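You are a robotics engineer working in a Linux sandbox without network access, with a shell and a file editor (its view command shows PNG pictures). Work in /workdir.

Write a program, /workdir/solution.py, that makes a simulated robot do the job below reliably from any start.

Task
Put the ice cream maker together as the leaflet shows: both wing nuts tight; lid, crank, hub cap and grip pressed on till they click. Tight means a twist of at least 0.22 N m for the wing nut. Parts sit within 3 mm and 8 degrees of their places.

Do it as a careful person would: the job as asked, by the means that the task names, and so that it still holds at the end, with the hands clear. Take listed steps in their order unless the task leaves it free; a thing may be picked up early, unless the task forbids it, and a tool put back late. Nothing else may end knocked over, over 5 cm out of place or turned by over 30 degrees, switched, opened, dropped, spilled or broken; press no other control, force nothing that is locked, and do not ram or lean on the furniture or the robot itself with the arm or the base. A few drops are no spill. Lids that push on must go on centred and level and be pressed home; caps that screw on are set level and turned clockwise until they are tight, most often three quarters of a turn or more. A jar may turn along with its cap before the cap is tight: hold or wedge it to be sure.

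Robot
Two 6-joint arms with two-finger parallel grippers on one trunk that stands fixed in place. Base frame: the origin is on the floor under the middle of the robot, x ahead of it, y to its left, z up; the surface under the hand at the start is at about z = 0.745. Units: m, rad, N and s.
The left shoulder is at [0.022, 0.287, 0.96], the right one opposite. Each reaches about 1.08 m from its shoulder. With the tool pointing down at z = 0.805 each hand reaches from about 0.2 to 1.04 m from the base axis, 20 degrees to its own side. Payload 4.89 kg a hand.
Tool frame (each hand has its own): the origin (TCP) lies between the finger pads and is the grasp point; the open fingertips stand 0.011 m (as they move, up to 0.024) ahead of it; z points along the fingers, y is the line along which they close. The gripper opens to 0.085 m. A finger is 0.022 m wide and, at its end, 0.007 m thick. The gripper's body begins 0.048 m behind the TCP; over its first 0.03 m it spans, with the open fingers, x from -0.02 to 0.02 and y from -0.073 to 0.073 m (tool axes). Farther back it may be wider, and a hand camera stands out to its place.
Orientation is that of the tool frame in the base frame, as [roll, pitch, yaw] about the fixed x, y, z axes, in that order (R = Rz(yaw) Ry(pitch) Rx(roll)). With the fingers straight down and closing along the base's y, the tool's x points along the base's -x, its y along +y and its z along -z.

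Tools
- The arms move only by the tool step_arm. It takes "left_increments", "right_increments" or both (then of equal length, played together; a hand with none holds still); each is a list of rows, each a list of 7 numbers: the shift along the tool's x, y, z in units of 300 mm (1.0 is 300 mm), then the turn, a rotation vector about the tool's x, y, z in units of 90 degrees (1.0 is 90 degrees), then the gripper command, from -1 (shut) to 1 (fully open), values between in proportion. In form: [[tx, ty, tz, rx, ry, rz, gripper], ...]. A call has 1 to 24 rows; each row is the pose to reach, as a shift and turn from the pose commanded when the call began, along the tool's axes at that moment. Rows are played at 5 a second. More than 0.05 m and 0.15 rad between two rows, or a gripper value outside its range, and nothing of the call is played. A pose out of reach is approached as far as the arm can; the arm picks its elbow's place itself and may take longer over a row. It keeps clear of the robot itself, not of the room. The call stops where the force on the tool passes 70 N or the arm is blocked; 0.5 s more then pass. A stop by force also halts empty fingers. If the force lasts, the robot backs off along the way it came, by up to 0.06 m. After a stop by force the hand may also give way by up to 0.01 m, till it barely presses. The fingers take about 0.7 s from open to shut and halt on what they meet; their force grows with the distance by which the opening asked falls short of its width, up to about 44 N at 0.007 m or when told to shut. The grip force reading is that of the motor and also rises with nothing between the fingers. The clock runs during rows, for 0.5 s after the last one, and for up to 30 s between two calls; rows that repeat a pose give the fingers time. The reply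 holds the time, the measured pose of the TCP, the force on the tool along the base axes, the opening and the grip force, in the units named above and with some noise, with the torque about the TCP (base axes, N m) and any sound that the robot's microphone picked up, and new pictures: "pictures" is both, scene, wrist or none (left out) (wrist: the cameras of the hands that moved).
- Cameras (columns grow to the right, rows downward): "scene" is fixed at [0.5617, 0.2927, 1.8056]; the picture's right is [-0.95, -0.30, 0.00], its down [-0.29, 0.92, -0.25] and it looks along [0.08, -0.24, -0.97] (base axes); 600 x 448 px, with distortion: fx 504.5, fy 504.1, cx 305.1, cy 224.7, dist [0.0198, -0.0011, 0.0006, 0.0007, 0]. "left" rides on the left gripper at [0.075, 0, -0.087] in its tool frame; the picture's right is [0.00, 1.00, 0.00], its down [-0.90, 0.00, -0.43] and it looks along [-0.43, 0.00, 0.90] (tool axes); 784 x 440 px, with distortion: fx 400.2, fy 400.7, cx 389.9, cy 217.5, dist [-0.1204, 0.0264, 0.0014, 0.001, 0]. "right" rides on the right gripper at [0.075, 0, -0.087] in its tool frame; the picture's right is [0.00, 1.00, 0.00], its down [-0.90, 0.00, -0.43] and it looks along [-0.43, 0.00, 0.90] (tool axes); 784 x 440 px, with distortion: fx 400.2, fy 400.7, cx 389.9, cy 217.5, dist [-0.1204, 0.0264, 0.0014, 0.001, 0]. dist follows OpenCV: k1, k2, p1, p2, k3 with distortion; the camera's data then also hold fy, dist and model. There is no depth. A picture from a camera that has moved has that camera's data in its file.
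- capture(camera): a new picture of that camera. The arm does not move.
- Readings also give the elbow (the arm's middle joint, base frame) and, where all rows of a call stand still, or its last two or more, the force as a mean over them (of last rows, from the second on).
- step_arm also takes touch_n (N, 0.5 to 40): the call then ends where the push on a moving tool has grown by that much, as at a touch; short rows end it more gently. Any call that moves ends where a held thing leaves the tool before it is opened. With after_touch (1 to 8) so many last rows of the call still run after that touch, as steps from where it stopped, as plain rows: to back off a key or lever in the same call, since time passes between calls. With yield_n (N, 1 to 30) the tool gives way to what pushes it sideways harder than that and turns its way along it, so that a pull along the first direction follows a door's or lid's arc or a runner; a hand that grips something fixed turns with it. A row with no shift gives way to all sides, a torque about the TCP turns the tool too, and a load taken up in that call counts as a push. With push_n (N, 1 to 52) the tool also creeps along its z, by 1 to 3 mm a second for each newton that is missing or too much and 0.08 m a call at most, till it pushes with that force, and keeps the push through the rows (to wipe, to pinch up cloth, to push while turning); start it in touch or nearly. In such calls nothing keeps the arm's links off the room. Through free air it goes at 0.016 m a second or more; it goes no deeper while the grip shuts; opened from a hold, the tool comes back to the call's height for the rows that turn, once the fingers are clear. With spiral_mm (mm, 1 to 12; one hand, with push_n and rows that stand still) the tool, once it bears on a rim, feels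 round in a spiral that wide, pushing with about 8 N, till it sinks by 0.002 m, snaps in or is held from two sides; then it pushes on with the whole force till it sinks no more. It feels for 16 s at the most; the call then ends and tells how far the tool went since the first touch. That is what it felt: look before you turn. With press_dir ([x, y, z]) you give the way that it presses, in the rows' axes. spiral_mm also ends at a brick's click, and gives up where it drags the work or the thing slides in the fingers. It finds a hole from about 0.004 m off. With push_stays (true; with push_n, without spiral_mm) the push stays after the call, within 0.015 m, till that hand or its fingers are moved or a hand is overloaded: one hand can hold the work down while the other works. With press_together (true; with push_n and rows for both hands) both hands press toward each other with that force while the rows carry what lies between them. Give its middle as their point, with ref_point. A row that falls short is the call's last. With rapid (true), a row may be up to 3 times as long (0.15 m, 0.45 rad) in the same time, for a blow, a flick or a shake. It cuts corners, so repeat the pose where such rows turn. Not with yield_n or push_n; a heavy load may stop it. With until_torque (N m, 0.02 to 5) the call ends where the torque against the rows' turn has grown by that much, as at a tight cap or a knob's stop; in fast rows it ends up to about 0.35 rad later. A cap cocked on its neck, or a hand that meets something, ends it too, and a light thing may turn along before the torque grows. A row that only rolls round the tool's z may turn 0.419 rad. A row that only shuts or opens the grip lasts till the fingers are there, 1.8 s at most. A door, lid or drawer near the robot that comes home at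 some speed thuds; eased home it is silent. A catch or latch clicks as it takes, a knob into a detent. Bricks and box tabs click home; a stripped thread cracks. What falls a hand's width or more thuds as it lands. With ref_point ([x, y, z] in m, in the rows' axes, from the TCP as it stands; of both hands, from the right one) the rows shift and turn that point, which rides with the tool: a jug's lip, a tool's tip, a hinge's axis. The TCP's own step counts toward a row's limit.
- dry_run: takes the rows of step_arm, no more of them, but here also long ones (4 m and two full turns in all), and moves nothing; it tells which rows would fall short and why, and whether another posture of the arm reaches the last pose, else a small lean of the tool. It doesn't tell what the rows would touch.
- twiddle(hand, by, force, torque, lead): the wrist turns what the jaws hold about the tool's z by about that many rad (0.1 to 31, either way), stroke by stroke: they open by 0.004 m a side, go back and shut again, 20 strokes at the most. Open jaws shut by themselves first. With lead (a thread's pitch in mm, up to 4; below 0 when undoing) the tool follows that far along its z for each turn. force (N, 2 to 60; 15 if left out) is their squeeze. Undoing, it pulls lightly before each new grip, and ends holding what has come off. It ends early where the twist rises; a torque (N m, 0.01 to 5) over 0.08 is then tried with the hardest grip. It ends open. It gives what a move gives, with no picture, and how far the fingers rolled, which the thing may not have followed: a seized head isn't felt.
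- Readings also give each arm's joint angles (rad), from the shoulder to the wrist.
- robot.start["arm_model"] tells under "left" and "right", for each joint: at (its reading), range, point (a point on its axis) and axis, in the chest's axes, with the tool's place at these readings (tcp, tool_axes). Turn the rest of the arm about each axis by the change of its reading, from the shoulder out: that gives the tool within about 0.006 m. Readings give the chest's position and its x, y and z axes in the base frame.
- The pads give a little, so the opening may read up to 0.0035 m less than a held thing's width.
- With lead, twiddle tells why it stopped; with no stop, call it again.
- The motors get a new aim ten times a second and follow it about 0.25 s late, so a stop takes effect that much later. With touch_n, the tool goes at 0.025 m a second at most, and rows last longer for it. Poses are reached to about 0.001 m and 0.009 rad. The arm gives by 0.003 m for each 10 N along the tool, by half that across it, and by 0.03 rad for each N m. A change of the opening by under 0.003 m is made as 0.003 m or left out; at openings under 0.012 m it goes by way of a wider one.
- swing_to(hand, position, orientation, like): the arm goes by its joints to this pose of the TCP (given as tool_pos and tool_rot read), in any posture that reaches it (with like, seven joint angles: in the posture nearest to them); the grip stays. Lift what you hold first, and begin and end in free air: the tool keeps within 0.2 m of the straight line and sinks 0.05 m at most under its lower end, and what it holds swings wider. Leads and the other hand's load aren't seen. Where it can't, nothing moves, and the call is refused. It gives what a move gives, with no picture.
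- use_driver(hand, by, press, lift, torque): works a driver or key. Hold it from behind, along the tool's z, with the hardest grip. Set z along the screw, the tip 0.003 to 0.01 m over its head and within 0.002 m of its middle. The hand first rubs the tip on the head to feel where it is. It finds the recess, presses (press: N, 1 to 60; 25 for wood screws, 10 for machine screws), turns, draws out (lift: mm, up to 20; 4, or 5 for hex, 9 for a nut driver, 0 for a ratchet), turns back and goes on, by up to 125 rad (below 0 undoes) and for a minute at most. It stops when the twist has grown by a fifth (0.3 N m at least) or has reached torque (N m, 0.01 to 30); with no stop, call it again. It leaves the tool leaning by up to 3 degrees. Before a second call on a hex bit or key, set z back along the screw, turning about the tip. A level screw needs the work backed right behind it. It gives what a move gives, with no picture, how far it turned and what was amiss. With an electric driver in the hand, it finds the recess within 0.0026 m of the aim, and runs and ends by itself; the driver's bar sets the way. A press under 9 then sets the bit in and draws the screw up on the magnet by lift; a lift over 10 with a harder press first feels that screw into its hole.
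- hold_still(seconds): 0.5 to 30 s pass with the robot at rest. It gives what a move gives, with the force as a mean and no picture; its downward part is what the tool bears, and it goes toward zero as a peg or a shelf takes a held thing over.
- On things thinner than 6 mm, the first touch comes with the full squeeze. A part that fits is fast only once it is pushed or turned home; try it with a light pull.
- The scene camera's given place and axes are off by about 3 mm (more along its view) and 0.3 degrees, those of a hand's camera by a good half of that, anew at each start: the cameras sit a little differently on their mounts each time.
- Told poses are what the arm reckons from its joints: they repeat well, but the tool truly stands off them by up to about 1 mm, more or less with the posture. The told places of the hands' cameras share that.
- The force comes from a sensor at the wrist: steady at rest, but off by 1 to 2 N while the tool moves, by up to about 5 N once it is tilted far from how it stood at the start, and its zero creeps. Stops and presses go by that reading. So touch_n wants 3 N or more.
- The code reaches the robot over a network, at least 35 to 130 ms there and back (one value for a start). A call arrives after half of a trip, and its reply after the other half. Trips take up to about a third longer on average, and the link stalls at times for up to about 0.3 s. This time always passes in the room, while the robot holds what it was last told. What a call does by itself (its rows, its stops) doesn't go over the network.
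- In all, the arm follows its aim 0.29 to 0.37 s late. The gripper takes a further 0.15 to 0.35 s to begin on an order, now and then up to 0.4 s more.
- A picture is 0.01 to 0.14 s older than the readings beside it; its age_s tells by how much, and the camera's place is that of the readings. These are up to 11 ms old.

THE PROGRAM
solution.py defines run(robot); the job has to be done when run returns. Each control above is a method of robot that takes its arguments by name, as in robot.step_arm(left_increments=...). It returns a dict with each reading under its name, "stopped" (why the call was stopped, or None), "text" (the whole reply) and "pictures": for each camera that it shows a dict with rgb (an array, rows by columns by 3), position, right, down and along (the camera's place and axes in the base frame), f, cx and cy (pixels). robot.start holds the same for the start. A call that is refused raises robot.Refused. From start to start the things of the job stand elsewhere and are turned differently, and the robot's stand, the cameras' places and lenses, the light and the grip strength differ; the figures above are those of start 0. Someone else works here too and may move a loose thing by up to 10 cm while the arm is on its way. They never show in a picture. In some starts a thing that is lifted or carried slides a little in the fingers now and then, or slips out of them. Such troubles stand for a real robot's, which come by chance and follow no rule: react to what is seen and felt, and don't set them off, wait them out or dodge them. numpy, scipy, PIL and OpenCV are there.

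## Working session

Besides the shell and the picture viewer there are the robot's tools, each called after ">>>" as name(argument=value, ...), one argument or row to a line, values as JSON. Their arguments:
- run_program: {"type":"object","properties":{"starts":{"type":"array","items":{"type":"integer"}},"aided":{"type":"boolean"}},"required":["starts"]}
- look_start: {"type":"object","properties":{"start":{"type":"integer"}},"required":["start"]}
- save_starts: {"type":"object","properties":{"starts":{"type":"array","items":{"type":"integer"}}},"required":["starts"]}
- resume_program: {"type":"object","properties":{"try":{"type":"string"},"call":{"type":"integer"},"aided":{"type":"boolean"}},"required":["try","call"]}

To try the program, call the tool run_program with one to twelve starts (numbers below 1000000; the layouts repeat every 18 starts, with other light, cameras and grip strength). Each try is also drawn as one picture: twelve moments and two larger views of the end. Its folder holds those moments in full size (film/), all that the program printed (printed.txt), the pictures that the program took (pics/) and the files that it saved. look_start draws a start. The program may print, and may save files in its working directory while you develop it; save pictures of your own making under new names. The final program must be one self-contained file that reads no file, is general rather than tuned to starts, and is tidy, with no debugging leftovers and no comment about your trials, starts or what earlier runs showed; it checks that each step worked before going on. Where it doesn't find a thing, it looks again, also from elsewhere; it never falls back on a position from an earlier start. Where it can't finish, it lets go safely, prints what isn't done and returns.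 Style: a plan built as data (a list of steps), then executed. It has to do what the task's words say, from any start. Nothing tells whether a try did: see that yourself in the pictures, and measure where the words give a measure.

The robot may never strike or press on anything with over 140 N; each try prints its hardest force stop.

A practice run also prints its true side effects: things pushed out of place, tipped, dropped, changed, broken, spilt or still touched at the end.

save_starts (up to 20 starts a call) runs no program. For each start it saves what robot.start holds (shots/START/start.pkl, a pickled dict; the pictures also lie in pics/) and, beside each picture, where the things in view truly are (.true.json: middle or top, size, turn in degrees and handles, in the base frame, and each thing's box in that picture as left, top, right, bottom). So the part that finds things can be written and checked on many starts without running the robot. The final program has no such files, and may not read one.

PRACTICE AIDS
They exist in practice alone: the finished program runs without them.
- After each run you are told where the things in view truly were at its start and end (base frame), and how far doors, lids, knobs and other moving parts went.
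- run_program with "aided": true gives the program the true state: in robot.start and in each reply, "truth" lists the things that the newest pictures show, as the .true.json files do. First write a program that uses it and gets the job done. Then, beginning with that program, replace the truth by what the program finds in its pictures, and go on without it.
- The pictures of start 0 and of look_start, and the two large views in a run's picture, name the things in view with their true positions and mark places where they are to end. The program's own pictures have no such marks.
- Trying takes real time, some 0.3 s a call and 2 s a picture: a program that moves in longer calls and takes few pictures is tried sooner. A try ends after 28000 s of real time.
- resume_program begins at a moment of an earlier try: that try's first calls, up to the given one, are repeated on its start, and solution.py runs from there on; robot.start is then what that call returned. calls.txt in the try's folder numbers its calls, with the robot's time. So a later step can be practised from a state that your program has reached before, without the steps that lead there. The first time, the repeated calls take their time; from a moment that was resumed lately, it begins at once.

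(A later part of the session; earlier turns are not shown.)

```bash
cd /workdir && cat src/c_vision.py
```

```text
# ---------------------------------------------------------------- vision

def camera_pose(picture):
    return rigid(pose(np.array([picture["right"], picture["down"], picture["along"]]).T, picture["position"]))


PALETTE = {
    "table": [(90, 52, 26), (98, 66, 44), (120, 72, 38), (136, 84, 48), (148, 98, 63), (159, 113, 80), (165, 104, 60),
              (181, 120, 72), (200, 145, 96), (185, 147, 111), (222, 176, 130)],
    "board": [(100, 72, 42), (138, 104, 66), (166, 133, 88), (182, 152, 104), (197, 162, 111), (200, 171, 122),
              (216, 191, 143), (224, 207, 166)],
    "red": [(37, 4, 2), (59, 7, 3), (82, 14, 5), (120, 24, 14), (170, 40, 26), (178, 53, 39), (187, 69, 55),
            (197, 92, 77), (209, 131, 114), (215, 160, 145)],
    "brass": [(68, 28, 4), (84, 40, 4), (98, 52, 4), (116, 70, 12), (154, 104, 30), (198, 155, 58), (218, 198, 97),
              (232, 215, 130)],
    "steel": [(8, 7, 6), (22, 19, 16), (42, 30, 17), (54, 46, 38), (84, 66, 44), (112, 95, 78), (118, 107, 93),
              (156, 145, 132), (190, 181, 170), (225, 221, 215), (245, 243, 238)],
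    "walnut": [(32, 10, 3), (47, 18, 5), (54, 28, 14), (69, 32, 12), (84, 42, 22), (100, 52, 26), (101, 58, 36),
               (116, 75, 53), (140, 100, 80)],
}


@functools.lru_cache(maxsize=None)
def colour_chances():
    """For each colour of the palette, a table by red, green and blue of how likely a pixel has it."""
    def tone(rgb):
        red, green, blue = np.log(np.float32(rgb) + 8).T
        return np.c_[(red - green) / 0.05, (green - blue) / 0.06, (red + green + blue) / 0.6]

    tones = tone(np.mgrid[1.5:256:4, 1.5:256:4, 1.5:256:4].reshape(3, -1).T)
    near = {name: sum((1 + np.sum((tones - shade) ** 2, 1) / 8) ** -6 for shade in tone(shades))
            for name, shades in PALETTE.items()}
    total = sum(near.values())
    return {name: np.float32(value / total).reshape(64, 64, 64) for name, value in near.items()}


def slopes_of(rgb):
    """The relative change of each colour per pixel, to the right and downward."""
    level = cv2.GaussianBlur(rgb, (0, 0), 5) + 25
    return [cv2.Scharr(rgb, -1, dx, 1 - dx) / (32 * level) for dx in (1, 0)]


class View:
    """A picture, where it was taken from, and what rode in front of the camera."""

    def __init__(self, picture, eye, riders=(), tuning=(1.0, 0.0)):
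        self.eye, self.riders, self.tuning = eye, list(riders), tuning
        self.rgb = cv2.GaussianBlur(np.float32(picture["rgb"]), (0, 0), 0.7)
        self.slopes = slopes_of(self.rgb)
        self.focal = np.array([picture["f"], picture.get("fy", picture["f"])])
        self.centre = np.array([picture["cx"], picture["cy"]])
        self.dist = picture.get("dist", np.zeros(5))
        self.size = np.array(self.rgb.shape[1::-1])

    def colour(self, names):
        """How likely each pixel has one of these colours."""
        vivid, greener = self.tuning
        tones = np.log(self.rgb + 8) + np.float32([0, greener, 0])
        tones += (vivid - 1) * (tones - tones.mean(2, keepdims=True))
        index = tuple(np.moveaxis(np.uint8(np.clip(np.exp(tones) - 8, 0, 255)) // 4, -1, 0))
        return sum(colour_chances()[name] for name in names)[index]

    def cover(self, clouds):
        """The pixels that lie within any of these clouds of points."""
        out = np.zeros(self.size[::-1], np.uint8)
        for points in clouds:
            points = points[(points - self.eye[:3, 3]) @ self.eye[:3, 2] > 0.02]
            if len(points):
                cv2.fillConvexPoly(out, cv2.convexHull(np.int32(self.project(points))), 1)
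        return out

    def uncovered(self, bodies):
        clouds = [carry(at, solid.hull + 0.08 * (shape.radius > 0.25) * (solid.hull - shape.middle))
                  for shape, at in self.riders + list(bodies) for solid in shape.solids]
        return np.float32(1 - cv2.dilate(self.cover(clouds), np.ones((7, 7))))

    def flatten(self, grid, *images):
        """Images of this view as they lie on a grid of points."""
        pixels = np.float32(self.project(grid))
        return [cv2.remap(image, pixels, None, cv2.INTER_LINEAR) for image in images]

    def moved(self, by):
        out = copy.copy(self)
        out.eye, out.riders = by @ self.eye, [(shape, by @ at) for shape, at in self.riders]
        return out

    def project(self, points):
        p = (points - self.eye[:3, 3]) @ self.eye[:3, :3]
        x, y = np.clip(np.moveaxis(p[..., :2] / np.maximum(p[..., 2:], 1e-3), -1, 0), -2, 2)
        k1, k2, p1, p2, k3 = self.dist
        r = x * x + y * y
        return np.stack([x * k + 2 * p1 * x * y + p2 * (r + 2 * x * x),
                         y * k + 2 * p2 * x * y + p1 * (r + 2 * y * y)], -1) * self.focal + self.centre

    def frames(self, pixels, border=3):
        return ((pixels > border) & (pixels < self.size - 1 - border)).all(-1)

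    def sees(self, points, bodies=()):
        """Which of the points lie in the picture with nothing before them."""
        seen = self.frames(self.project(points))
        if seen.any():
            seen[seen] = unhidden(points[seen], self.eye[:3, 3], self.riders + list(bodies))
        return seen


def balance(views):
    """Tune the colours of one camera's views to the palette, going by the table's wood."""
    red, green, blue = np.log(np.vstack([view.rgb[::4, ::4].reshape(-1, 3) for view in views]) + 8).T
    light = (red + green + blue) / 3
    wood = (red - green > max(0.22, 0.75 * np.percentile(red - green, 85))) & (np.abs(light - 4.75) < 0.4)
    if wood.any():
        vivid = np.median((0.84 - 0.3 * (light - 4.75))[wood] / (red - blue)[wood].clip(0.1))
        greener = np.median((0.54 * red + 0.46 * blue - green)[wood])
        for view in views:
            view.tuning = float(np.clip(vivid, 0.7, 1.4)), float(np.clip(greener, -0.06, 0.06))


def unhidden(points, eye, bodies, depth=-0.2 * MM):
    """Whether the lines from the points to the eye keep out of the bodies."""
    free = np.ones(len(points), bool)
    for shape, at in bodies:
        start = carry(inv(at), points)
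        line = carry(inv(at), eye[None]) - start
        line[line == 0] = 1e-9
        ends = np.sort([(shape.low - start) / line, (shape.high - start) / line], 0)
        enter, leave = np.maximum(ends[0].max(1), 0), np.minimum(ends[1].min(1), 1)
        ask = free & (enter < leave)
        if ask.any():
            count = int(np.clip(((leave - enter) * norm(line))[ask].max() / (1.5 * MM), 4, 60))
            shares = enter[ask, None] + (leave - enter)[ask, None] * (np.arange(count) + 0.5) / count
            probes = start[ask, None] + shares[..., None] * line[ask, None]
            free[ask] = shape.distance(probes.reshape(-1, 3)).reshape(shares.shape).min(1) > depth
    return free


def outline(shape, eye, most):
    """Evenly spaced points on the edges that a shape shows to an eye, all in the shape's frame.

    Gives the points, the way across each edge, points just clear of the surface, and the length each stands for.
    """
    edges = shape.edges
    rays = unit(eye - edges[:, 0])
    facing = np.einsum("nij,nj->ni", edges[:, 2:4], rays) > 0
    rim = (facing[:, 0] != facing[:, 1]) & (edges[:, 4, 1] > 0)
    keep = rim | (facing.all(1) & (edges[:, 4, 0] > 0))
    edges, rays, rim = edges[keep], rays[keep], rim[keep]
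    across = np.cross(rays, edges[:, 1])
    summed = np.cumsum(norm(across))
    count = min(most, len(edges))
    picks = np.searchsorted(summed, (np.arange(count) + 0.5) * summed[-1] / count)
    edges, across, rim = edges[picks], unit(across[picks]), rim[picks]
    outward = unit(edges[:, 2] + edges[:, 3])
    across *= np.where(np.sum(across * outward, 1) < 0, -1, 1)[:, None]
    probes = edges[:, 0] + 0.4 * MM * outward
    seen = unhidden(probes, eye, [(shape, np.eye(4))])
    return edges[seen, 0], across[seen], probes[seen], summed[-1] / count * np.where(rim[seen], 1, 0.6)


class Contour:
    """The part of a posed shape's outline that is in sight in a view."""

    def __init__(self, shape, at, view, bodies=(), most=260):
        points, across, probes, lengths = outline(shape, carry(inv(at), view.eye[None, :3, 3])[0], most)
        seen = view.sees(carry(at, probes), bodies)
        self.seen = seen.mean() if len(seen) else 0
        self.points, self.across = carry(at, points[seen]), across[seen] @ at[:3, :3].T
        self.pixels = view.project(self.points)
        along = unit(view.project(self.points + 1e-4 * np.cross(self.across, unit(self.points - view.eye[:3, 3])))
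                     - self.pixels)
        self.normals = along[:, ::-1] * (1, -1)
        self.scale = np.sum((view.project(self.points + 1e-4 * self.across) - self.pixels) * self.normals, 1) / 1e-4
        self.normals *= np.sign(self.scale)[:, None]
        self.scale = np.abs(self.scale)
        self.weight = self.scale * lengths[seen]

    def find_edges(self, view, reach):
        """Where edges cross each point's normal within reach (pixels), and how clear they are."""
        steps = np.arange(-np.ceil(reach) - 1, np.ceil(reach) + 2)
        where = np.float32(self.pixels[:, None] + steps[:, None] * self.normals[:, None])
        gx, gy = (cv2.remap(slope, where, None, cv2.INTER_LINEAR) for slope in view.slopes)
        nx, ny = self.normals.T[:, :, None, None]
        slope, astray = norm(gx * nx + gy * ny), norm(gx * ny - gy * nx)[:, 1:-1]
        before, here, after = slope[:, :-2], slope[:, 1:-1], slope[:, 2:]
        peak = (here > before) & (here >= after)
        offsets = steps[1:-1] + peak * (after - before) / np.where(peak, 2 * (2 * here - before - after), 1)
        return offsets, peak * clearness(here, astray)


def clearness(slope, astray):
    """How surely a slope across an edge, with another along it, is that edge."""
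    square = slope ** 2 + 1e-9
    return square / (square + FAINT ** 2) * (square / (square + astray ** 2)) ** 4


FAINT = 0.045  # relative change of colour per pixel that makes half an edge


@dataclass
class Fit:
    pose: np.ndarray
    shares: list  # for each view, the share of the expected edges that it shows
    seen: list  # for each view, the share of the shape that is in sight
    evidence: float

    @property
    def share(self):
        return np.average(self.shares, weights=np.add(self.seen, 1e-6))


def judge(shape, at, views, bodies=(), blur=0.9):
    shares, seen, evidence = [], [], 0
    for view in views:
        contour = Contour(shape, at, view, bodies)
        seen.append(contour.seen)
        if len(contour.points) < 5:
            shares.append(0.0)
            continue
        offsets, clear = contour.find_edges(view, 3)
        hits = (clear * np.exp(-0.5 * (offsets / blur) ** 2)).max(1)
        shares.append(np.average(hits, weights=contour.weight))
        evidence += contour.weight @ (hits - 0.2)
    return Fit(at, shares, seen, evidence)


def refine(shape, start, views, bodies=(), give=(20, 20, 20, 30, 30, 30), axes=None, blurs=(4, 2.5, 1.5, 1, 0.8)):
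    """Move a posed shape till its edges lie on those in the pictures.

    give is how far it may be off: mm along and degrees about the given axes.
    """
    axes = shift(carry(start, shape.middle[None])) if axes is None else rigid(axes)
    give = np.r_[np.array(give[:3]) * MM, np.radians(give[3:])]
    at = start = rigid(start)
    for blur in blurs:
        rows, offsets, clear, weight = [], [], [], []
        for view in views:
            contour = Contour(shape, at, view, bodies)
            if len(contour.points) >= 5:
                across, arms = contour.across @ axes[:3, :3], carry(inv(axes), contour.points)
                rows.append(np.c_[across, np.cross(arms, across)] * contour.scale[:, None])
                found = contour.find_edges(view, 2.5 * blur + 1)
                offsets.append(found[0])
                clear.append(found[1])
                weight.append(contour.weight)
        if not rows:
            break
        rows, offsets, clear, weight = map(np.concatenate, (rows, offsets, clear, weight))
        so_far = inv(axes) @ at @ inv(start) @ axes
        so_far, step = np.r_[so_far[:3, 3], rotvec(so_far)], np.zeros(6)
        for _ in range(5):
            likely = clear * np.exp(-0.5 * ((offsets - (rows @ step)[:, None]) / blur) ** 2)
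            total = likely.sum(1) + 1e-9
            trust = weight * total / (total + 0.25) / (3 * blur ** 2)
            aims = (likely * offsets).sum(1) / total
            step = np.linalg.solve(rows.T @ (rows * trust[:, None]) + np.diag(give ** -2.0),
                                   rows.T @ (aims * trust) - so_far / give ** 2)
        at = axes @ pose(Rotation.from_rotvec(step[3:]).as_matrix(), step[:3]) @ inv(axes) @ at
    return judge(shape, at, views, bodies)
```

```bash
cd /workdir && cat src/d_search.py
```

```text
# ---------------------------------------------------------------- finding things

TABLE, BOARD = 0.745, 0.755
EDGE_POINTS, FACE_POINTS, RING_POINTS = 56, 20, 16
SIGHTS = np.array([[np.sqrt(1 - z * z) * np.cos(2.4 * k), np.sqrt(1 - z * z) * np.sin(2.4 * k), z]
                   for k, z in enumerate(np.linspace(-0.995, 0.995, 160))])


@dataclass(eq=False)
class Thing:
    name: str
    shape: Shape
    colours: tuple
    alike: int  # at how many turns about its z it looks the same; 0 if it is round
    pinches: tuple = ()  # where the fingers can take it; the first is the one to fit it by
    plain: float = 0.42  # the share of its edges that must show before a fit is believed
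    pose: np.ndarray = None  # None while its place isn't known
    fitted: np.ndarray = None  # its pose in the tub's frame, once it sits in the ice cream maker

    @property
    def loose(self):
        return bool(self.pinches)

    @property
    def middle(self):
        return carry(self.pose, self.shape.middle[None])[0]

    def attitudes(self):
        """Turns that sample all the ways in which it can lie."""
        step = 18 if self.loose else 6
        spins = np.arange(0, -360 / self.alike, -step) if self.alike else [0]
        angles = [(yaw, lean, spin) for lean in range(0, 181 if self.loose else 1, step) for spin in spins
                  for yaw in np.linspace(0, 360, 1 + int(360 / step * np.sin(np.radians(lean))), endpoint=False)]
        return Rotation.from_euler("ZYZ", angles, degrees=True).as_matrix()


@functools.lru_cache(maxsize=None)
def sketch(shape, sight):
    """A shape from one of the SIGHTS, as points about its middle with a run and a weight each.

    They lie on its edges, then on its faces, then in a ring just outside it.
    """
    toward = SIGHTS[sight]
    points, across, _, lengths = outline(shape, shape.middle + (0.3 + shape.radius) * toward, 3 * EDGE_POINTS)
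    edges = np.c_[points, np.cross(across, toward), lengths * len(points) / EDGE_POINTS]
    plane = swing(Z, toward)[:3, :2]
    flat = shape.skin @ plane
    cells = np.int32((flat - flat.min(0)) / shape.radius * 12) @ (1, 100)
    order = np.lexsort((-shape.skin @ toward, cells))
    front = np.random.default_rng(0).permutation(order[np.r_[True, np.diff(cells[order]) > 0]])
    faces = np.c_[shape.skin[front], np.zeros((len(front), 3)), np.full(len(front), len(front) * shape.radius / 120)]
    corners = shape.skin[ConvexHull(flat).vertices]
    runs = np.roll(corners, -1, 0) - corners
    summed = np.r_[0, np.cumsum(norm(runs @ plane))]
    marks = np.interp((np.arange(RING_POINTS) + 0.5) * summed[-1] / RING_POINTS, summed, np.arange(len(summed)))
    sides = marks.astype(int)
    ring = (corners[sides] + (marks - sides)[:, None] * runs[sides]
            + (0.08 * shape.radius + 3 * MM) * unit(np.cross(runs[sides], toward)))
    out = np.vstack([edges[np.linspace(0, len(edges) - 1, EDGE_POINTS).astype(int)],
                     faces[np.arange(FACE_POINTS) % len(faces)] / (1, 1, 1, 1, 1, 1, FACE_POINTS),
                     np.c_[ring, np.zeros((RING_POINTS, 3)), np.full(RING_POINTS, summed[-1] / RING_POINTS)]])
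    out[:, :3] -= shape.middle
    return np.float32(out)


def level_grid(low, high, cell, height):
    x, y = np.meshgrid(np.arange(low[0], high[0], cell), np.arange(low[1], high[1], cell))
    return np.stack([x, y, np.full_like(x, height)], -1)


class Patch:
    """What a view shows round a point, laid on a level grid: the edges of a thing's colour, by direction."""

    WAYS = 12

    def __init__(self, view, thing, centre, tint, free):
        self.view, self.shape, self.eye = view, thing.shape, np.float32(view.eye[:3, 3])
        self.cell = np.clip(self.shape.radius / 30, 0.7 * MM, 2 * MM + self.shape.radius / 150)
        half = 1.7 * self.shape.radius + 0.012
        self.corner = np.float32(centre - (half, half, 0))
        grid = level_grid(centre - half, centre + half, self.cell, centre[2])
        spacing = self.cell * view.focal[0] / norm(centre - self.eye)
        soft = cv2.GaussianBlur(view.rgb, (0, 0), max(0.3, 0.45 * spacing))
        rgb, tint, free = view.flatten(grid, soft, tint, free)
        self.in_sight = free[len(free) // 3:-len(free) // 3, len(free) // 3:-len(free) // 3].mean()
        gx, gy = slopes_of(rgb)
        xx, yy, xy = np.sum(gx * gx, 2), np.sum(gy * gy, 2), np.sum(gx * gy, 2)
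        slope, way = np.sqrt(xx + yy), np.arctan2(2 * xy, xx - yy) / 2
        cells = np.float32(np.indices(slope.shape)[::-1].transpose(1, 2, 0))
        step = np.stack([np.cos(way), np.sin(way)], -1)
        ridge = np.all([slope >= cv2.remap(slope, cells + k * step, None, cv2.INTER_LINEAR) for k in (-1, 1)], 0)
        self.tint, self.free = cv2.blur(tint, (3, 3)), free > 0.9
        self.edges = ridge * clearness(slope, 0) * (0.25 + 0.75 * cv2.dilate(self.tint, np.ones((5, 5)))) * self.free
        off = (way[None] * self.WAYS / np.pi - np.arange(self.WAYS)[:, None, None]) % self.WAYS
        self.off = np.minimum(off, self.WAYS - off)

    def spread(self, blur):
        """Set how far (m) from an edge a point still counts."""
        cells = max(blur / self.cell, 0.8)
        out = np.float32(self.edges * np.exp(-0.5 * (self.off / (0.7 + cells / 6)) ** 2))
        for axis in (1, 2):
            out = functools.reduce(np.maximum, (np.roll(out, k, axis) * np.float32(np.exp(-0.5 * (k / cells) ** 2))
                                                for k in range(-int(2 * cells + 1), int(2 * cells + 2))))
        self.gain = np.float32(self.free * np.vstack([out - 0.22, [self.tint - 0.3, np.minimum(0.4 - self.tint, 0)]]))
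        self.gain[:, [0, -1]] = self.gain[:, :, [0, -1]] = 0

    def score(self, turns, middles, offsets=((0, 0),)):
        """How well the shape's edges are borne out, for each pose and each level offset."""
        turns, middles = np.float32(turns), np.float32(middles)
        sights, index = np.unique(np.argmax(((self.eye - middles)[:, None] @ turns)[:, 0] @ SIGHTS.T, 1),
                                  return_inverse=True)
        drawn = np.array([sketch(self.shape, sight) for sight in sights])[index]
        rays = drawn[..., :3] @ turns.transpose(0, 2, 1) + (middles - self.eye)[:, None]
        runs = drawn[..., 3:6] @ turns.transpose(0, 2, 1)
        slant = rays[..., :2] / np.minimum(rays[..., 2:], -1e-3)
        runs = runs[..., :2] - slant * runs[..., 2:]
        ways = np.int32(np.round(np.arctan2(runs[..., 0], -runs[..., 1]) * self.WAYS / np.pi)) % self.WAYS
        ways[:, EDGE_POINTS:] = self.WAYS + np.repeat([0, 1], [FACE_POINTS, RING_POINTS])
        cells = np.int32((slant * (self.corner[2] - self.eye[2]) + (self.eye - self.corner)[:2]) / self.cell + 0.5)
        rows, columns = self.free.shape
        return np.stack([np.einsum("ij,ij->i", drawn[..., 6], self.gain[
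            ways, np.clip(cells[..., 1] + dy, 0, rows - 1), np.clip(cells[..., 0] + dx, 0, columns - 1)])
            for dx, dy in np.int32(np.round(np.divide(offsets, self.cell)))], 1)


def distinct(thing, turns, middles, scores, count, apart):
    """The best poses that differ from each other by a share of the thing's size."""
    chosen, scores = [], scores.copy()
    while len(chosen) < count and np.isfinite(scores.max()):
        k = np.argmax(scores)
        chosen.append(k)
        same = norm(middles - middles[k]) / thing.shape.radius + norm(turns[:, :, 2] - turns[k, :, 2]) < apart
        if thing.alike:
            same &= np.abs(turns[:, :, 0] @ turns[k, :, 0]) > np.cos(apart)
        scores[same] = -np.inf
    return chosen


def guesses(thing, patches, centre, floors, room, count=6):
    """The poses near a point that fit the patches best, each with its score."""
    shape, chance = thing.shape, np.random.default_rng(0)
    size = min(shape.radius, 0.1)

    def sunk(turns, middles):
        """What a pose loses for reaching into the table or other things."""
        points = (shape.outposts(24) - shape.middle) @ turns.transpose(0, 2, 1) + middles[:, None]
        depth = -room.distance(points, [thing], far=0).min(1)
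        return thing.loose * len(patches) * 0.3 * size * np.maximum(0, depth / MM - 2 - 20 * size)

    turns = thing.attitudes()
    heights = -((shape.hull - shape.middle) @ turns[:, 2].T).min(0)
    middles = np.vstack([np.c_[np.tile(centre[:2], (len(turns), 1)), floor + heights] for floor in floors])
    turns = np.tile(turns, (len(floors), 1, 1))
    offsets = np.mgrid[-3:4, -3:4].reshape(2, -1).T * (0.15 * shape.radius + MM)
    for patch in patches:
        patch.spread(0.13 * size + MM)
    scores = sum(patch.score(turns, middles, offsets) for patch in patches)
    middles[:, :2] += offsets[scores.argmax(1)]
    scores = scores.max(1) - 0.5 * sunk(turns, middles)
    upright = np.argmax(scores - 9 * (turns[:, 2, 2] < 0.99))
    chosen = [upright, *distinct(thing, turns, middles, scores, 23, 0.4)]
    turns, middles = turns[chosen], middles[chosen]
    for scale in (1, 0.6, 0.36, 0.2):
        for patch in patches:
            patch.spread(0.1 * size * scale + 0.5 * MM)
        for _ in range(2):
            jolts = chance.normal(size=(len(turns), 40, 6)) * scale * (1, 1, 1, 1, 1, 0.6)
            jolts[:, 0] = jolts[0, :, :2] = 0
            jolts[..., [0, 1, 5]] *= thing.loose
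            spins = Rotation.from_rotvec(0.12 * size / shape.radius * jolts[..., :3].reshape(-1, 3)).as_matrix()
            turns = spins @ np.repeat(turns, 40, 0)
            middles = (middles[:, None] + 0.07 * size * jolts[..., 3:]).reshape(-1, 3)
            scores = sum(patch.score(turns, middles)[:, 0] for patch in patches) - sunk(turns, middles)
            best = np.arange(0, len(scores), 40) + scores.reshape(-1, 40).argmax(1)
            turns, middles, scores = turns[best], middles[best], scores[best]
    return [(scores[k] / len(patches), pose(turns[k], middles[k]) @ shift(-shape.middle))
            for k in {0, *distinct(thing, turns, middles, scores, count, 0.3)} if scores[k] > 0]


class Room:
    """What is known of the table and the things on it."""

    def __init__(self, things):
        self.things = things
        self.top = None  # points round the rim of the table top

    def bodies(self, skip=()):
        return [(thing.shape, thing.pose) for thing in self.things if thing.pose is not None and thing not in skip]

    def distance(self, points, skip=(), far=0.05):
        return np.minimum(points[..., 2] - TABLE, distance_to(self.bodies(skip), points, far))

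    def find_table(self, views):
        grid = level_grid((0.2, -1.1), (1.6, 1.1), 0.005, TABLE)
        wood, seen = np.sum([view.flatten(grid, view.colour(["table"]) * view.uncovered([]), view.uncovered([]))
                             for view in views], 0)
        wood = cv2.morphologyEx(np.uint8(cv2.blur(wood / (seen + 0.1), (3, 3)) > 0.5), cv2.MORPH_OPEN, np.ones((3, 3)))
        _, labels, stats, _ = cv2.connectedComponentsWithStats(cv2.morphologyEx(wood, cv2.MORPH_CLOSE, np.ones((13, 13))))
        points = grid[labels == 1 + np.argmax(stats[1:, cv2.CC_STAT_AREA])]
        corners = points[ConvexHull(points[:, :2]).vertices]
        rim = np.vstack([np.linspace(a, b, 8) for a, b in zip(corners, np.roll(corners, 1, 0))])
        self.top = rim - 6 * MM * unit(rim - rim.mean(0))

    def spots(self, thing, views, tints, frees, count):
        """Points over the table where most of the thing's colour is seen."""
        shape = thing.shape
        cell = max(shape.radius / 10, 3 * MM)
        votes, grids = [], []
        tops = np.arange(0.015, shape.high[2] + 0.02, 0.05) if thing.loose else [min(shape.high[2] * 0.7, 0.1)]
        for height in tops:
            grid = level_grid(self.top.min(0), self.top.max(0), cell, TABLE + height)
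            total, weight = 0, 0.3
            for view, tint, free in zip(views, tints, frees):
                laid = np.dstack(view.flatten(grid, cv2.blur(tint * free, (3, 3)), free))
                inner, outer = (cv2.GaussianBlur(laid, (0, 0), k * shape.radius / cell) for k in (0.45, 1.2))
                stands_out = inner[..., 0] / (inner[..., 1] + 0.05) - outer[..., 0] / (outer[..., 1] + 0.05)
                total, weight = total + inner[..., 1] * np.sqrt(np.maximum(stands_out, 0)), weight + inner[..., 1]
            votes.append(total / weight)
            grids.append(grid)
        votes, points, out = np.ravel(votes), np.reshape(grids, (-1, 3)), []
        while len(out) < count and votes.max() > 0.08:
            out.append(points[np.argmax(votes)])
            votes[norm((points - out[-1])[:, :2]) < shape.radius] = 0
        return out

    def fits_in(self, thing, at):
        """Whether a thing could lie so: on the table, and not inside another."""
        points = carry(at, thing.shape.skin[::len(thing.shape.skin) // 200 + 1])
        middle = tuple(np.float32(points.mean(0)[:2]))
        sunk = self.distance(points, [thing]) < -3 * MM - 0.03 * thing.shape.radius
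        return cv2.pointPolygonTest(np.float32(self.top[:, :2]), middle, False) > 0 and sunk.mean() < 0.08

    def search(self, thing, views, near=None, tries=3):
        """The best fit of a thing in these views, near a point or anywhere on the table, and its score."""
        others = self.bodies([thing] + [other for other in self.things if thing.loose and "board" in other.colours])
        tints = [view.colour(thing.colours) * view.cover([self.top]) for view in views]
        frees = [view.uncovered(others) for view in views]
        floors = (TABLE, BOARD) if thing.loose else (TABLE,)
        found = []
        for spot in [near] if near is not None else self.spots(thing, views, tints, frees, tries):
            centre = np.r_[spot[:2], TABLE + 0.005 + thing.shape.middle[2] * 0.8]
            patches = [Patch(view, thing, centre, tint, free) for view, tint, free in zip(views, tints, frees)]
            patches.sort(key=lambda patch: -patch.in_sight / norm(patch.eye - centre))
            patches = [patch for patch in patches[:4] if patch.in_sight > 0.2]
            if patches:
                found += [(score, at, [patch.view for patch in patches])
                          for score, at in guesses(thing, patches, centre, floors, self) if self.fits_in(thing, at)]
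        found.sort(key=lambda guess: -guess[0])
        give = (5, 5, 5, 10, 10, 10) if thing.loose else (8, 8, 1, 0.1, 0.1, 5)
        fits = [(score, refine(thing.shape, at, seen_in, self.bodies([thing]), give, blurs=(2.5, 1.5, 1, 0.8)))
                for score, at, seen_in in found[:7] if score > 0.6 * found[0][0]]
        return max([(score * fit.share ** 2, fit) for score, fit in fits], key=lambda pair: pair[0], default=(0, None))

    def polish(self, thing, at, views):
        """The closest fit near a pose; one that stands level is preferred where it fits as well."""
        shape, bodies, chance = thing.shape, self.bodies([thing]), np.random.default_rng(0)
        best = refine(shape, at, views, bodies, (4, 4, 4, 6, 6, 6), blurs=(3, 2, 1.3, 0.8))
        for jolt in chance.normal(size=(5, 6)):
            middle = carry(best.pose, shape.middle[None])[0]
            start = shift(1.2 * MM * jolt[:3]) @ about(middle, turn(jolt[3:], 3)) @ best.pose
            fit = refine(shape, start, views, bodies, (4, 4, 4, 6, 6, 6), blurs=(2.5, 1.5, 1, 0.8))
            best = max(best, fit, key=lambda fit: fit.share)
        if shape is BRIDGE and tilt(best.pose) > 90:
            best.pose = best.pose @ about(shape.middle, turn(X, 180))
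        if tilt(best.pose) < 12:
            start = about(carry(best.pose, shape.middle[None])[0], swing(best.pose[:3, 2], Z)) @ best.pose
            flat = refine(shape, start, views, bodies, (4, 4, 3, 0.003, 0.003, 6), blurs=(3, 2, 1.3, 1, 0.8))
            best = flat if flat.share > best.share - 0.04 else best
        over = self.distance(carry(best.pose, shape.skin), [thing]).min()
        if -4 * MM < over < 2 * MM:
            best.pose = shift(0, 0, -over / 2) @ best.pose
        return best

    def inside(self, point):
        """How far a point is from the table's edge."""
        return cv2.pointPolygonTest(np.float32(self.top[:, :2]), tuple(point[:2]), True)

    def is_flat(self, points, thing):
        """Whether sets of points all lie on one bare surface, but for this thing."""
        return np.abs(self.distance(points + 0.012 * Z, [thing]) - 0.012).max(-1) < 1.5 * MM

    def free_spots(self, thing, radius):
        """Points on the table or a board with flat, empty room all round."""
        disc = np.c_[np.vstack([circle(radius * k, count=16) for k in (1, 0.66, 0.33)]), np.zeros(48)]
        grid = np.vstack([level_grid((0.5, -0.5), (0.9, 0.55), 0.025, floor).reshape(-1, 3) for floor in (TABLE, BOARD)])
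        flat = grid[self.is_flat(grid[:, None] + disc, thing)]
        return flat[[self.inside(point) > thing.shape.radius + 0.07 for point in flat]]

    def survey(self, groups, views):
        """Find the things of each group; of those that look alike, the plainest is taken first."""
        for group in groups:
            missing = [thing for thing in group if thing.pose is None and thing.fitted is None]
            while missing:
                results = [self.search(thing, views) for thing in missing]
                best = np.argmax([score for score, _ in results])
                thing, fit = missing.pop(best), results[best][1]
                if fit:
                    thing.pose = fit.pose


def label_side(at, views, bodies):
    """The tub's pose, turned so that its pale label is on its -y side."""
    around = np.radians([-15, -8, 0, 8, 15])
    normals = np.c_[np.sin(around), -np.cos(around), 0 * around]
    points = np.array([(71.5 + 0.08 * z) * normals + z * Z for z in (45, 55, 65)]) * MM
    blues = [], []
    for (k, half), view in itertools.product(enumerate(HALF_TURNS), views):
        places = carry(at @ half, points)
        facing = np.sum(unit(view.eye[:3, 3] - places) @ (at @ half)[:3, :3] * normals, -1)
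        seen = (facing > 0.3) & view.sees(places.reshape(-1, 3), bodies).reshape(facing.shape)
        if seen.sum() > 5:
            blue = view.flatten(places, view.rgb)[0][..., 2]
            blues[k].append(np.median(blue[seen]) / np.median(view.rgb[..., 2]))
    return at @ HALF_TURNS[np.argmax([np.median(side) if side else 0.32 for side in blues])]
```

```bash
cd /workdir && cat src/e_arm.py
```

```text
# ---------------------------------------------------------------- arms

DOWN = pose(np.diag([-1.0, 1, -1]))
UPPER_ARM, FOREARM, WRIST, WRIST_ASIDE, TOOL_LENGTH = 0.425, 0.392, 0.1, 0.134, 0.242
WIDE_OPEN = 0.085
MOST_ROLL = 2.97


class Trouble(Exception):
    """A step didn't go as it should."""


class Lost(Trouble):
    """A part is nowhere to be seen."""


@functools.lru_cache(maxsize=None)
def gripper_skin(width_mm):
    """Points on the gripper in the tool frame, and the extra room that each needs."""
    pieces = [carry(at, shape.skin) for shape, at in gripper(width_mm * MM)] + [HOUSING.skin]
    room = [np.full(len(points), extra * MM) for points, extra in zip(pieces, (0, 0, 1.5, 1.5, 4, 4))]
    return np.vstack(pieces), np.concatenate(room)


class Hand:
    """One arm with its gripper and camera."""

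    def __init__(self, robot, side, room, latest):
        self.robot, self.side, self.room, self.latest = robot, side, room, latest
        self.sign = 1 if side == "left" else -1
        self.base = np.add(latest["chest position"], robot.start["arm_model"][side]["point"][0])
        self.jaw = 1.0
        self.load = None  # the thing that it holds
        self.held_at = np.eye(4)  # the pose of that thing in the tool frame
        self.held_width = 0.0
        self.taken_from = None  # the pose in which that thing lay
        self.sounds = ""
        self.idle = np.zeros(3), np.zeros(3)  # the readings of force and torque in free air
        self.lens = View(robot.start["pictures"][side], CAMERA)

    # ---- readings

    @property
    def tool(self):
        turned = Rotation.from_euler("xyz", self.latest[self.side + "_tool_rot"])
        return pose(turned.as_matrix(), self.latest[self.side + "_tool_pos"])

    @property
    def width(self):
        return float(np.clip(self.latest[self.side + "_gripper_width"], 0, WIDE_OPEN))

    @property
    def force(self):
        return np.array(self.latest[self.side + "_ft_force"])

    @property
    def torque(self):
        return np.array(self.latest[self.side + "_ft_torque"])

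    @property
    def drag(self):
        """The level part of the force that things put on the hand."""
        return (self.force - self.idle[0]) * (1, 1, 0)

    @property
    def contact(self):
        """Where the foot of the held part is borne up, as a level step from its middle."""
        force, foot = self.force - self.idle[0], self.tool[:3, :3] @ self.held_at[:3, 3]
        return np.cross(Z, self.torque - self.idle[1] - np.cross(foot, force)) / max(force[2], 1)

    @property
    def resistance(self):
        """The torque against a clockwise turn."""
        return (self.torque - self.idle[1])[2]

    @property
    def roll(self):
        return self.posture(self.tool[None])[1][0]

    # ---- where the arm can go

    def posture(self, tools):
        """For a stack of tool poses: in reach or not, the wrist's roll, its zero, points along the links."""
        x, z = tools[:, :3, 0], tools[:, :3, 2]
        wrist = tools[:, :3, 3] - TOOL_LENGTH * z - self.base
        aside = np.minimum(WRIST_ASIDE / np.maximum(norm(wrist[:, :2]), 1e-6), 1)
        waist = np.arctan2(wrist[:, 1], wrist[:, 0]) + self.sign * np.arcsin(aside)
        out = np.c_[np.cos(waist), np.sin(waist), 0 * waist]
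        left = np.cross(Z, out)
        zero = unit(np.cross(left, z))
        knee = wrist + WRIST * zero
        ahead, up = np.sum(knee * out, 1), knee[:, 2]
        cosine = (ahead ** 2 + up ** 2 - UPPER_ARM ** 2 - FOREARM ** 2) / (2 * UPPER_ARM * FOREARM)
        bend = np.arccos(np.clip(cosine, -1, 1))
        lean = np.arctan2(ahead, up) - np.arctan2(FOREARM * np.sin(bend), UPPER_ARM + FOREARM * np.cos(bend))
        roll = np.arctan2(np.sum(np.cross(zero, x) * z, 1), np.sum(zero * x, 1))
        good = ((bend > 0.3) & (bend < 2.6) & (ahead > 0.15) & (np.abs(roll) < MOST_ROLL)
                & (np.abs(np.sum(z * left, 1)) < 0.9))
        elbow = UPPER_ARM * (np.sin(lean)[:, None] * out + np.cos(lean)[:, None] * Z)
        across = self.sign * WRIST_ASIDE * left
        links = [wrist + k * z for k in (0.04, 0, -0.03)] + [knee + k * across for k in (-0.2, 0.2, 0.6)]
        links += [knee + across + k * (elbow - knee - across) for k in np.linspace(0, 1, 8)]
        return good, roll, zero, np.stack(links, 1) + self.base

    def reaches(self, *tools):
        return bool(self.posture(np.array(tools))[0].all())

    def clearance(self, tools, width=None, skip=(), load=None):
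        """For each tool pose, how far arm, gripper and load keep from the table and the things on it."""
        tools = np.array(tools)
        points, extra = gripper_skin(round(self.width / MM if width is None else width / MM))
        if load is None and self.load:
            load = self.load.shape, self.held_at
        if load:
            skin = carry(load[1], load[0].skin[::len(load[0].skin) // 500 + 1])
            points, extra = np.vstack([points, skin]), np.r_[extra, np.zeros(len(skin))]
        near = (self.room.distance(carry(tools, points), skip) - extra).min(1)
        return np.minimum(near, self.room.distance(self.posture(tools)[3], skip, far=0.1).min(1) - 0.06)

    def way(self, start, goal, spacing=0.046, turning=0.135):
        """Poses from start to goal: a straight line, with the wrist's roll kept inside its range."""
        shares = np.linspace(0, 1, 41)[:, None]
        out = np.tile(np.eye(4), (len(shares), 1, 1))
        out[:, :3, 3] = start[:3, 3] + shares * (goal[:3, 3] - start[:3, 3])
        out[:, :3, 2] = z = unit(start[:3, 2] + shares * (goal[:3, 2] - start[:3, 2]))
        first, last = self.posture(np.array([start, goal]))[1]
        roll, zero = first + shares * (last - first), self.posture(out)[2]
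        out[:, :3, 0] = np.cos(roll) * zero + np.sin(roll) * np.cross(z, zero)
        out[:, :3, 1] = np.cross(z, out[:, :3, 0])
        turns = norm(rotvec(np.swapaxes(out[:-1, :3, :3], 1, 2) @ out[1:, :3, :3]))
        effort = np.r_[0, np.cumsum(np.maximum(gap(start, goal)[0] / 40 / spacing, turns / turning) + 1e-9)]
        marks = np.interp(np.linspace(0, effort[-1], int(np.ceil(effort[-1])) + 1)[1:], effort, np.arange(41))
        return np.array([blend(out[min(int(m), 39)], out[min(int(m), 39) + 1], m - min(int(m), 39))[0] for m in marks])

    def raised(self, tool, height):
        """The pose lifted to a height, and drawn in as far as the arm needs for that."""
        tool = shift(0, 0, max(0, height - tool[2, 3])) @ tool
        inward = unit((self.base - tool[:3, 3]) * (1, 1, 0))
        for back in np.arange(0, 0.2, 0.02):
            if self.reaches(shift(back * inward) @ tool):
                return shift(back * inward) @ tool
        return tool

    def is_clear(self, start, goal, room):
        tools = self.way(start, goal, 0.02, 0.12)
        return self.clearance(tools).min() > room

    def way_out(self, tool, room):
        """The nearest pose beside this one that has a clear way to it and a clear way up."""
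        for aside in np.vstack([[0, 0], *[circle(far, count=8) for far in (0.02, 0.045, 0.08)]]):
            out = shift(*aside, 0) @ tool
            if self.reaches(out) and self.is_clear(tool, out, room) and self.is_clear(out, self.raised(out, 1.05), room):
                return out
        return tool

    def arch(self, start, goal, room, margin=0.025):
        """The corners of the lowest way up, over and down to a pose that keeps clear of things; None if there is none."""
        best, most = None, 1.5 * MM
        for height in [0, *np.arange(min(start[2, 3], goal[2, 3]) + 0.03, 1.22, 0.03)]:
            stops = [start, self.raised(start, height), self.raised(goal, height), goal]
            legs = [self.way(a, b, 0.02, 0.12) for a, b in zip(stops[1:], stops[2:])]
            over = self.clearance(legs[0]).min() if self.posture(np.concatenate(legs)[1:])[0].all() else 0
            if over > most and self.is_clear(*stops[:2], room) and self.is_clear(*stops[2:], MM):
                best, most = stops, over
                if over > margin:
                    break
        return best

    def route(self, goal):
        """Poses along a clear way to a pose."""
        start = self.tool
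        room = min(MM, self.clearance([start])[0] - 2 * MM)
        stops = self.arch(start, goal, room) or self.arch(self.way_out(start, room), self.way_out(goal, MM), room)
        if not stops:
            raise Trouble(f"the {self.side} arm finds no clear way")
        legs = [(a, b) for a, b in zip([start, *stops], [*stops, goal]) if max(gap(a, b)) > 1e-6] or [(start, goal)]
        return np.concatenate([self.way(a, b, self.spacing(a, b)) for a, b in legs])

    def spacing(self, start, goal):
        """How far to go in a row: least when coming down among the things."""
        if goal[2, 3] < min(1.0, start[2, 3] - 0.01):
            return min(0.018 * gap(start, goal)[0] / (start[2, 3] - goal[2, 3]), 0.024)
        return 0.024 if self.load else 0.046

    # ---- moving

    def send(self, steps, **options):
        """Play steps (shift in m, turn in rad, in the tool's axes); tells why it stopped, if it did."""
        rows = [[*np.divide(step[:3], 0.3), *np.divide(step[3:], np.pi / 2), self.jaw] for step in steps]
        try:
            reply = self.robot.step_arm(**{self.side + "_increments": np.array(rows).tolist()}, **options)
        except self.robot.Refused as refusal:
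            raise Trouble(f"a move was refused: {refusal}") from refusal
        self.latest.clear()
        self.latest.update(reply)
        self.sounds += str(reply.get("heard", ""))
        if self.load and self.width < self.held_width - 2.5 * MM:
            raise Trouble(f"the {self.unload().name} slipped out of the fingers")
        return reply["stopped"]

    def unload(self):
        """Reckon the held thing as left where it is."""
        thing, self.load = self.load, None
        thing.pose = self.tool @ self.held_at
        return thing

    def play(self, tools, **options):
        tools = np.concatenate([tools, tools[-1:]])
        for part in np.array_split(tools, -(-len(tools) // 22)):
            steps = inv(self.tool) @ part
            stopped = self.send(np.c_[steps[:, :3, 3], rotvec(steps)], **options)
            if stopped:
                return stopped
        return None

    def slide(self, goal, speed=0.15, **options):
        """Go straight to a pose close by."""
        length, degrees = gap(self.tool, goal)
        count = int(np.ceil(max(length / speed * 5, degrees / 7, 1)))
        return self.play(blend(self.tool, goal, np.arange(1, count + 1) / count), **options)

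    def travel(self, goal):
        stopped = self.play(self.route(goal))
        if stopped or gap(self.tool, goal)[0] > 0.01:
            raise Trouble(f"the {self.side} hand didn't get there: {stopped}")

    def settle(self, goal):
        for _ in range(2):
            length, degrees = gap(self.tool, goal)
            if length > 0.6 * MM or degrees > 0.6:
                self.slide(goal)

    def twist(self, degrees, pace, **options):
        """Roll the wrist clockwise, by at most pace degrees a row."""
        calls = int(np.ceil(abs(degrees) / pace / 22))
        shares = np.linspace(0, 1 / calls, 1 + int(np.ceil(abs(degrees) / pace / calls)))[1:]
        steps = np.outer(np.r_[shares, shares[-1]], (0, 0, 0, 0, 0, np.radians(degrees)))
        return any(self.send(steps, **options) for _ in range(calls))

    def bear_down(self, newtons, shifts=np.zeros((6, 3))):
        """Push straight down, while making level shifts."""
        self.send(np.c_[shifts @ self.tool[:3, :3], 0 * shifts], push_n=newtons, press_dir=(-self.tool[2, :3]).tolist())

    def tare(self):
        """Take the readings of a hand that touches nothing."""
        self.idle = self.force, self.torque

    def ease(self):
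        """Give way sideways, till the hand no longer drags at what it holds."""
        for _ in range(4):
            if norm(self.drag) > 2.5:
                self.slide(shift(min(0.2 * norm(self.drag), 1) * MM * unit(self.drag)) @ self.tool)

    def grip(self, width):
        jaw, self.jaw = self.jaw, float(np.clip(2 * width / WIDE_OPEN - 1, -1, 1))
        if jaw != self.jaw:
            self.send(np.zeros((1, 6)))

    def let_go(self):
        """Open the fingers a little, draw them back till they are clear, and open them wide."""
        if self.load:
            self.unload()
            self.grip(self.width + 0.012)
        backs = [self.tool @ shift(0, 0, -back) for back in np.arange(0.035, 0.2, 0.015)]
        clear = np.minimum(self.clearance(backs), self.clearance(backs, WIDE_OPEN)) > 0.008
        self.slide(backs[np.argmax(clear)], 0.08)
        self.grip(WIDE_OPEN)

    def park(self):
        goal = shift(0.5, 0.52 * self.sign, 1.08) @ DOWN
        if gap(self.tool, goal)[0] > 0.02:
            self.travel(goal)

    # ---- looking

    def lens_at(self, tool, picture=None):
        """The camera's view with the tool at this pose: of a picture, or just to see what would be in sight."""
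        view = View(picture, self.lens.eye, tuning=self.lens.tuning) if picture else copy.copy(self.lens)
        view.riders = gripper(self.width) + ([(self.load.shape, self.held_at)] if self.load else [])
        return view.moved(tool)

    def look(self):
        picture = self.robot.capture(camera=self.side)["pictures"][self.side]
        return self.lens_at(camera_pose(picture) @ inv(CAMERA), picture)

    def calibrate(self, views):
        """Find the camera's true place from where its pictures show the open fingers, and its colour cast."""
        pads = Shape(*[Solid(PAD, depth=(-7.3, 0), at=at @ UPRIGHT, step=1) for _, at in fingers(WIDE_OPEN)])
        own = [view.moved(self.lens.eye @ inv(view.eye)) for view in views]
        for view in own:
            view.riders = []
        bright = np.max([view.rgb for view in own], (0, 3)) > 90

        def fitness(fit):
            """How well the edges fit, and how well the pads' inner sides part dark from bright."""
            wide, mid, slim = [own[0].cover([carry(shift(0, side * by, 0) @ fit.pose, solid.hull)
                                             for solid, side in zip(pads.solids, (1, -1))]) for by in (-0.003, 0, 0.003)]
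            return fit.share + bright[wide > mid].mean() - bright[mid > slim].mean()

        give = 2, 2, 2, 0.01, 0.01, 0.01
        seen = max((refine(pads, shift(np.multiply(off, MM)), own[::3], give=give)
                    for off in itertools.product((-2, 2), (-2, 0, 2), (-3, 0, 3))), key=fitness)
        seen = refine(pads, seen.pose, own, give=give, blurs=(1.5, 1, 0.8))
        change = inv(self.lens.eye) @ inv(seen.pose) @ self.lens.eye
        balance(views)
        self.lens.tuning = views[0].tuning
        for view in [*views, self.lens]:
            view.eye = view.eye @ change

    def viewpoints(self, marks, distance, count, skip=(), avoid=()):
        """Tool poses that show the marked points from several sides."""
        middle = marks.mean(0)
        outward = heading(middle - self.base)
        tools, costs = [], []
        for yaw, lean, (right, down, worse), far in itertools.product(
                (0, 30, -30, 60, -60, 90, -90, 135, -135, 180), (0, 20, 40),
                ((0.6, -0.05, 0), (-0.6, -0.05, 0), (0, -0.3, 0.3), (0, 0, 0.4), (0.6, -0.3, 0.3), (-0.6, -0.3, 0.3)),
                (1, 1.3, 1.7, 2.2)):
            turned = turn(Z, outward) @ turn(Y, -lean) @ turn(Z, yaw) @ DOWN
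            target = carry(turned @ self.lens.eye, far * distance * unit([[right, down, 1]]))[0]
            tools.append(shift(middle - target) @ turned)
            costs.append(abs(yaw) / 90 + lean / 40 + worse + 3 * np.log(far))
        tools = np.array(tools)
        costs = np.where(self.posture(tools)[0], costs, np.inf)
        sides = unit((tools @ self.lens.eye)[:, :3, 3] - middle)
        costs += 8 * np.maximum(0, 0.65 - sides[:, 2])
        bodies, chosen = self.room.bodies(skip), []
        taken = [unit(view.eye[:3, 3] - middle) for view in avoid]
        while len(chosen) < count:
            alike = sum(np.maximum(0, 35 - np.degrees(np.arccos(np.clip(sides @ side, -1, 1)))) / 8 for side in taken)
            k = np.argmin(costs + alike)
            if np.isinf(costs[k]):
                break
            costs[k] = np.inf
            if self.lens_at(tools[k]).sees(marks, bodies).mean() > 0.85 and self.clearance([tools[k]])[0] > 0.02:
                chosen.append(tools[k])
                taken.append(sides[k])
        if not chosen:
            raise Trouble(f"the {self.side} camera can't get a view of it")
        return min(itertools.permutations(chosen), key=lambda order: sum(
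            gap(a, b)[0] + gap(a, b)[1] / 200 for a, b in zip((self.tool, *order), order)))

    def look_round(self, marks, distance, count, **more):
        views = []
        for tool in self.viewpoints(marks, distance, count, **more):
            self.travel(tool)
            views.append(self.look())
        return views
```

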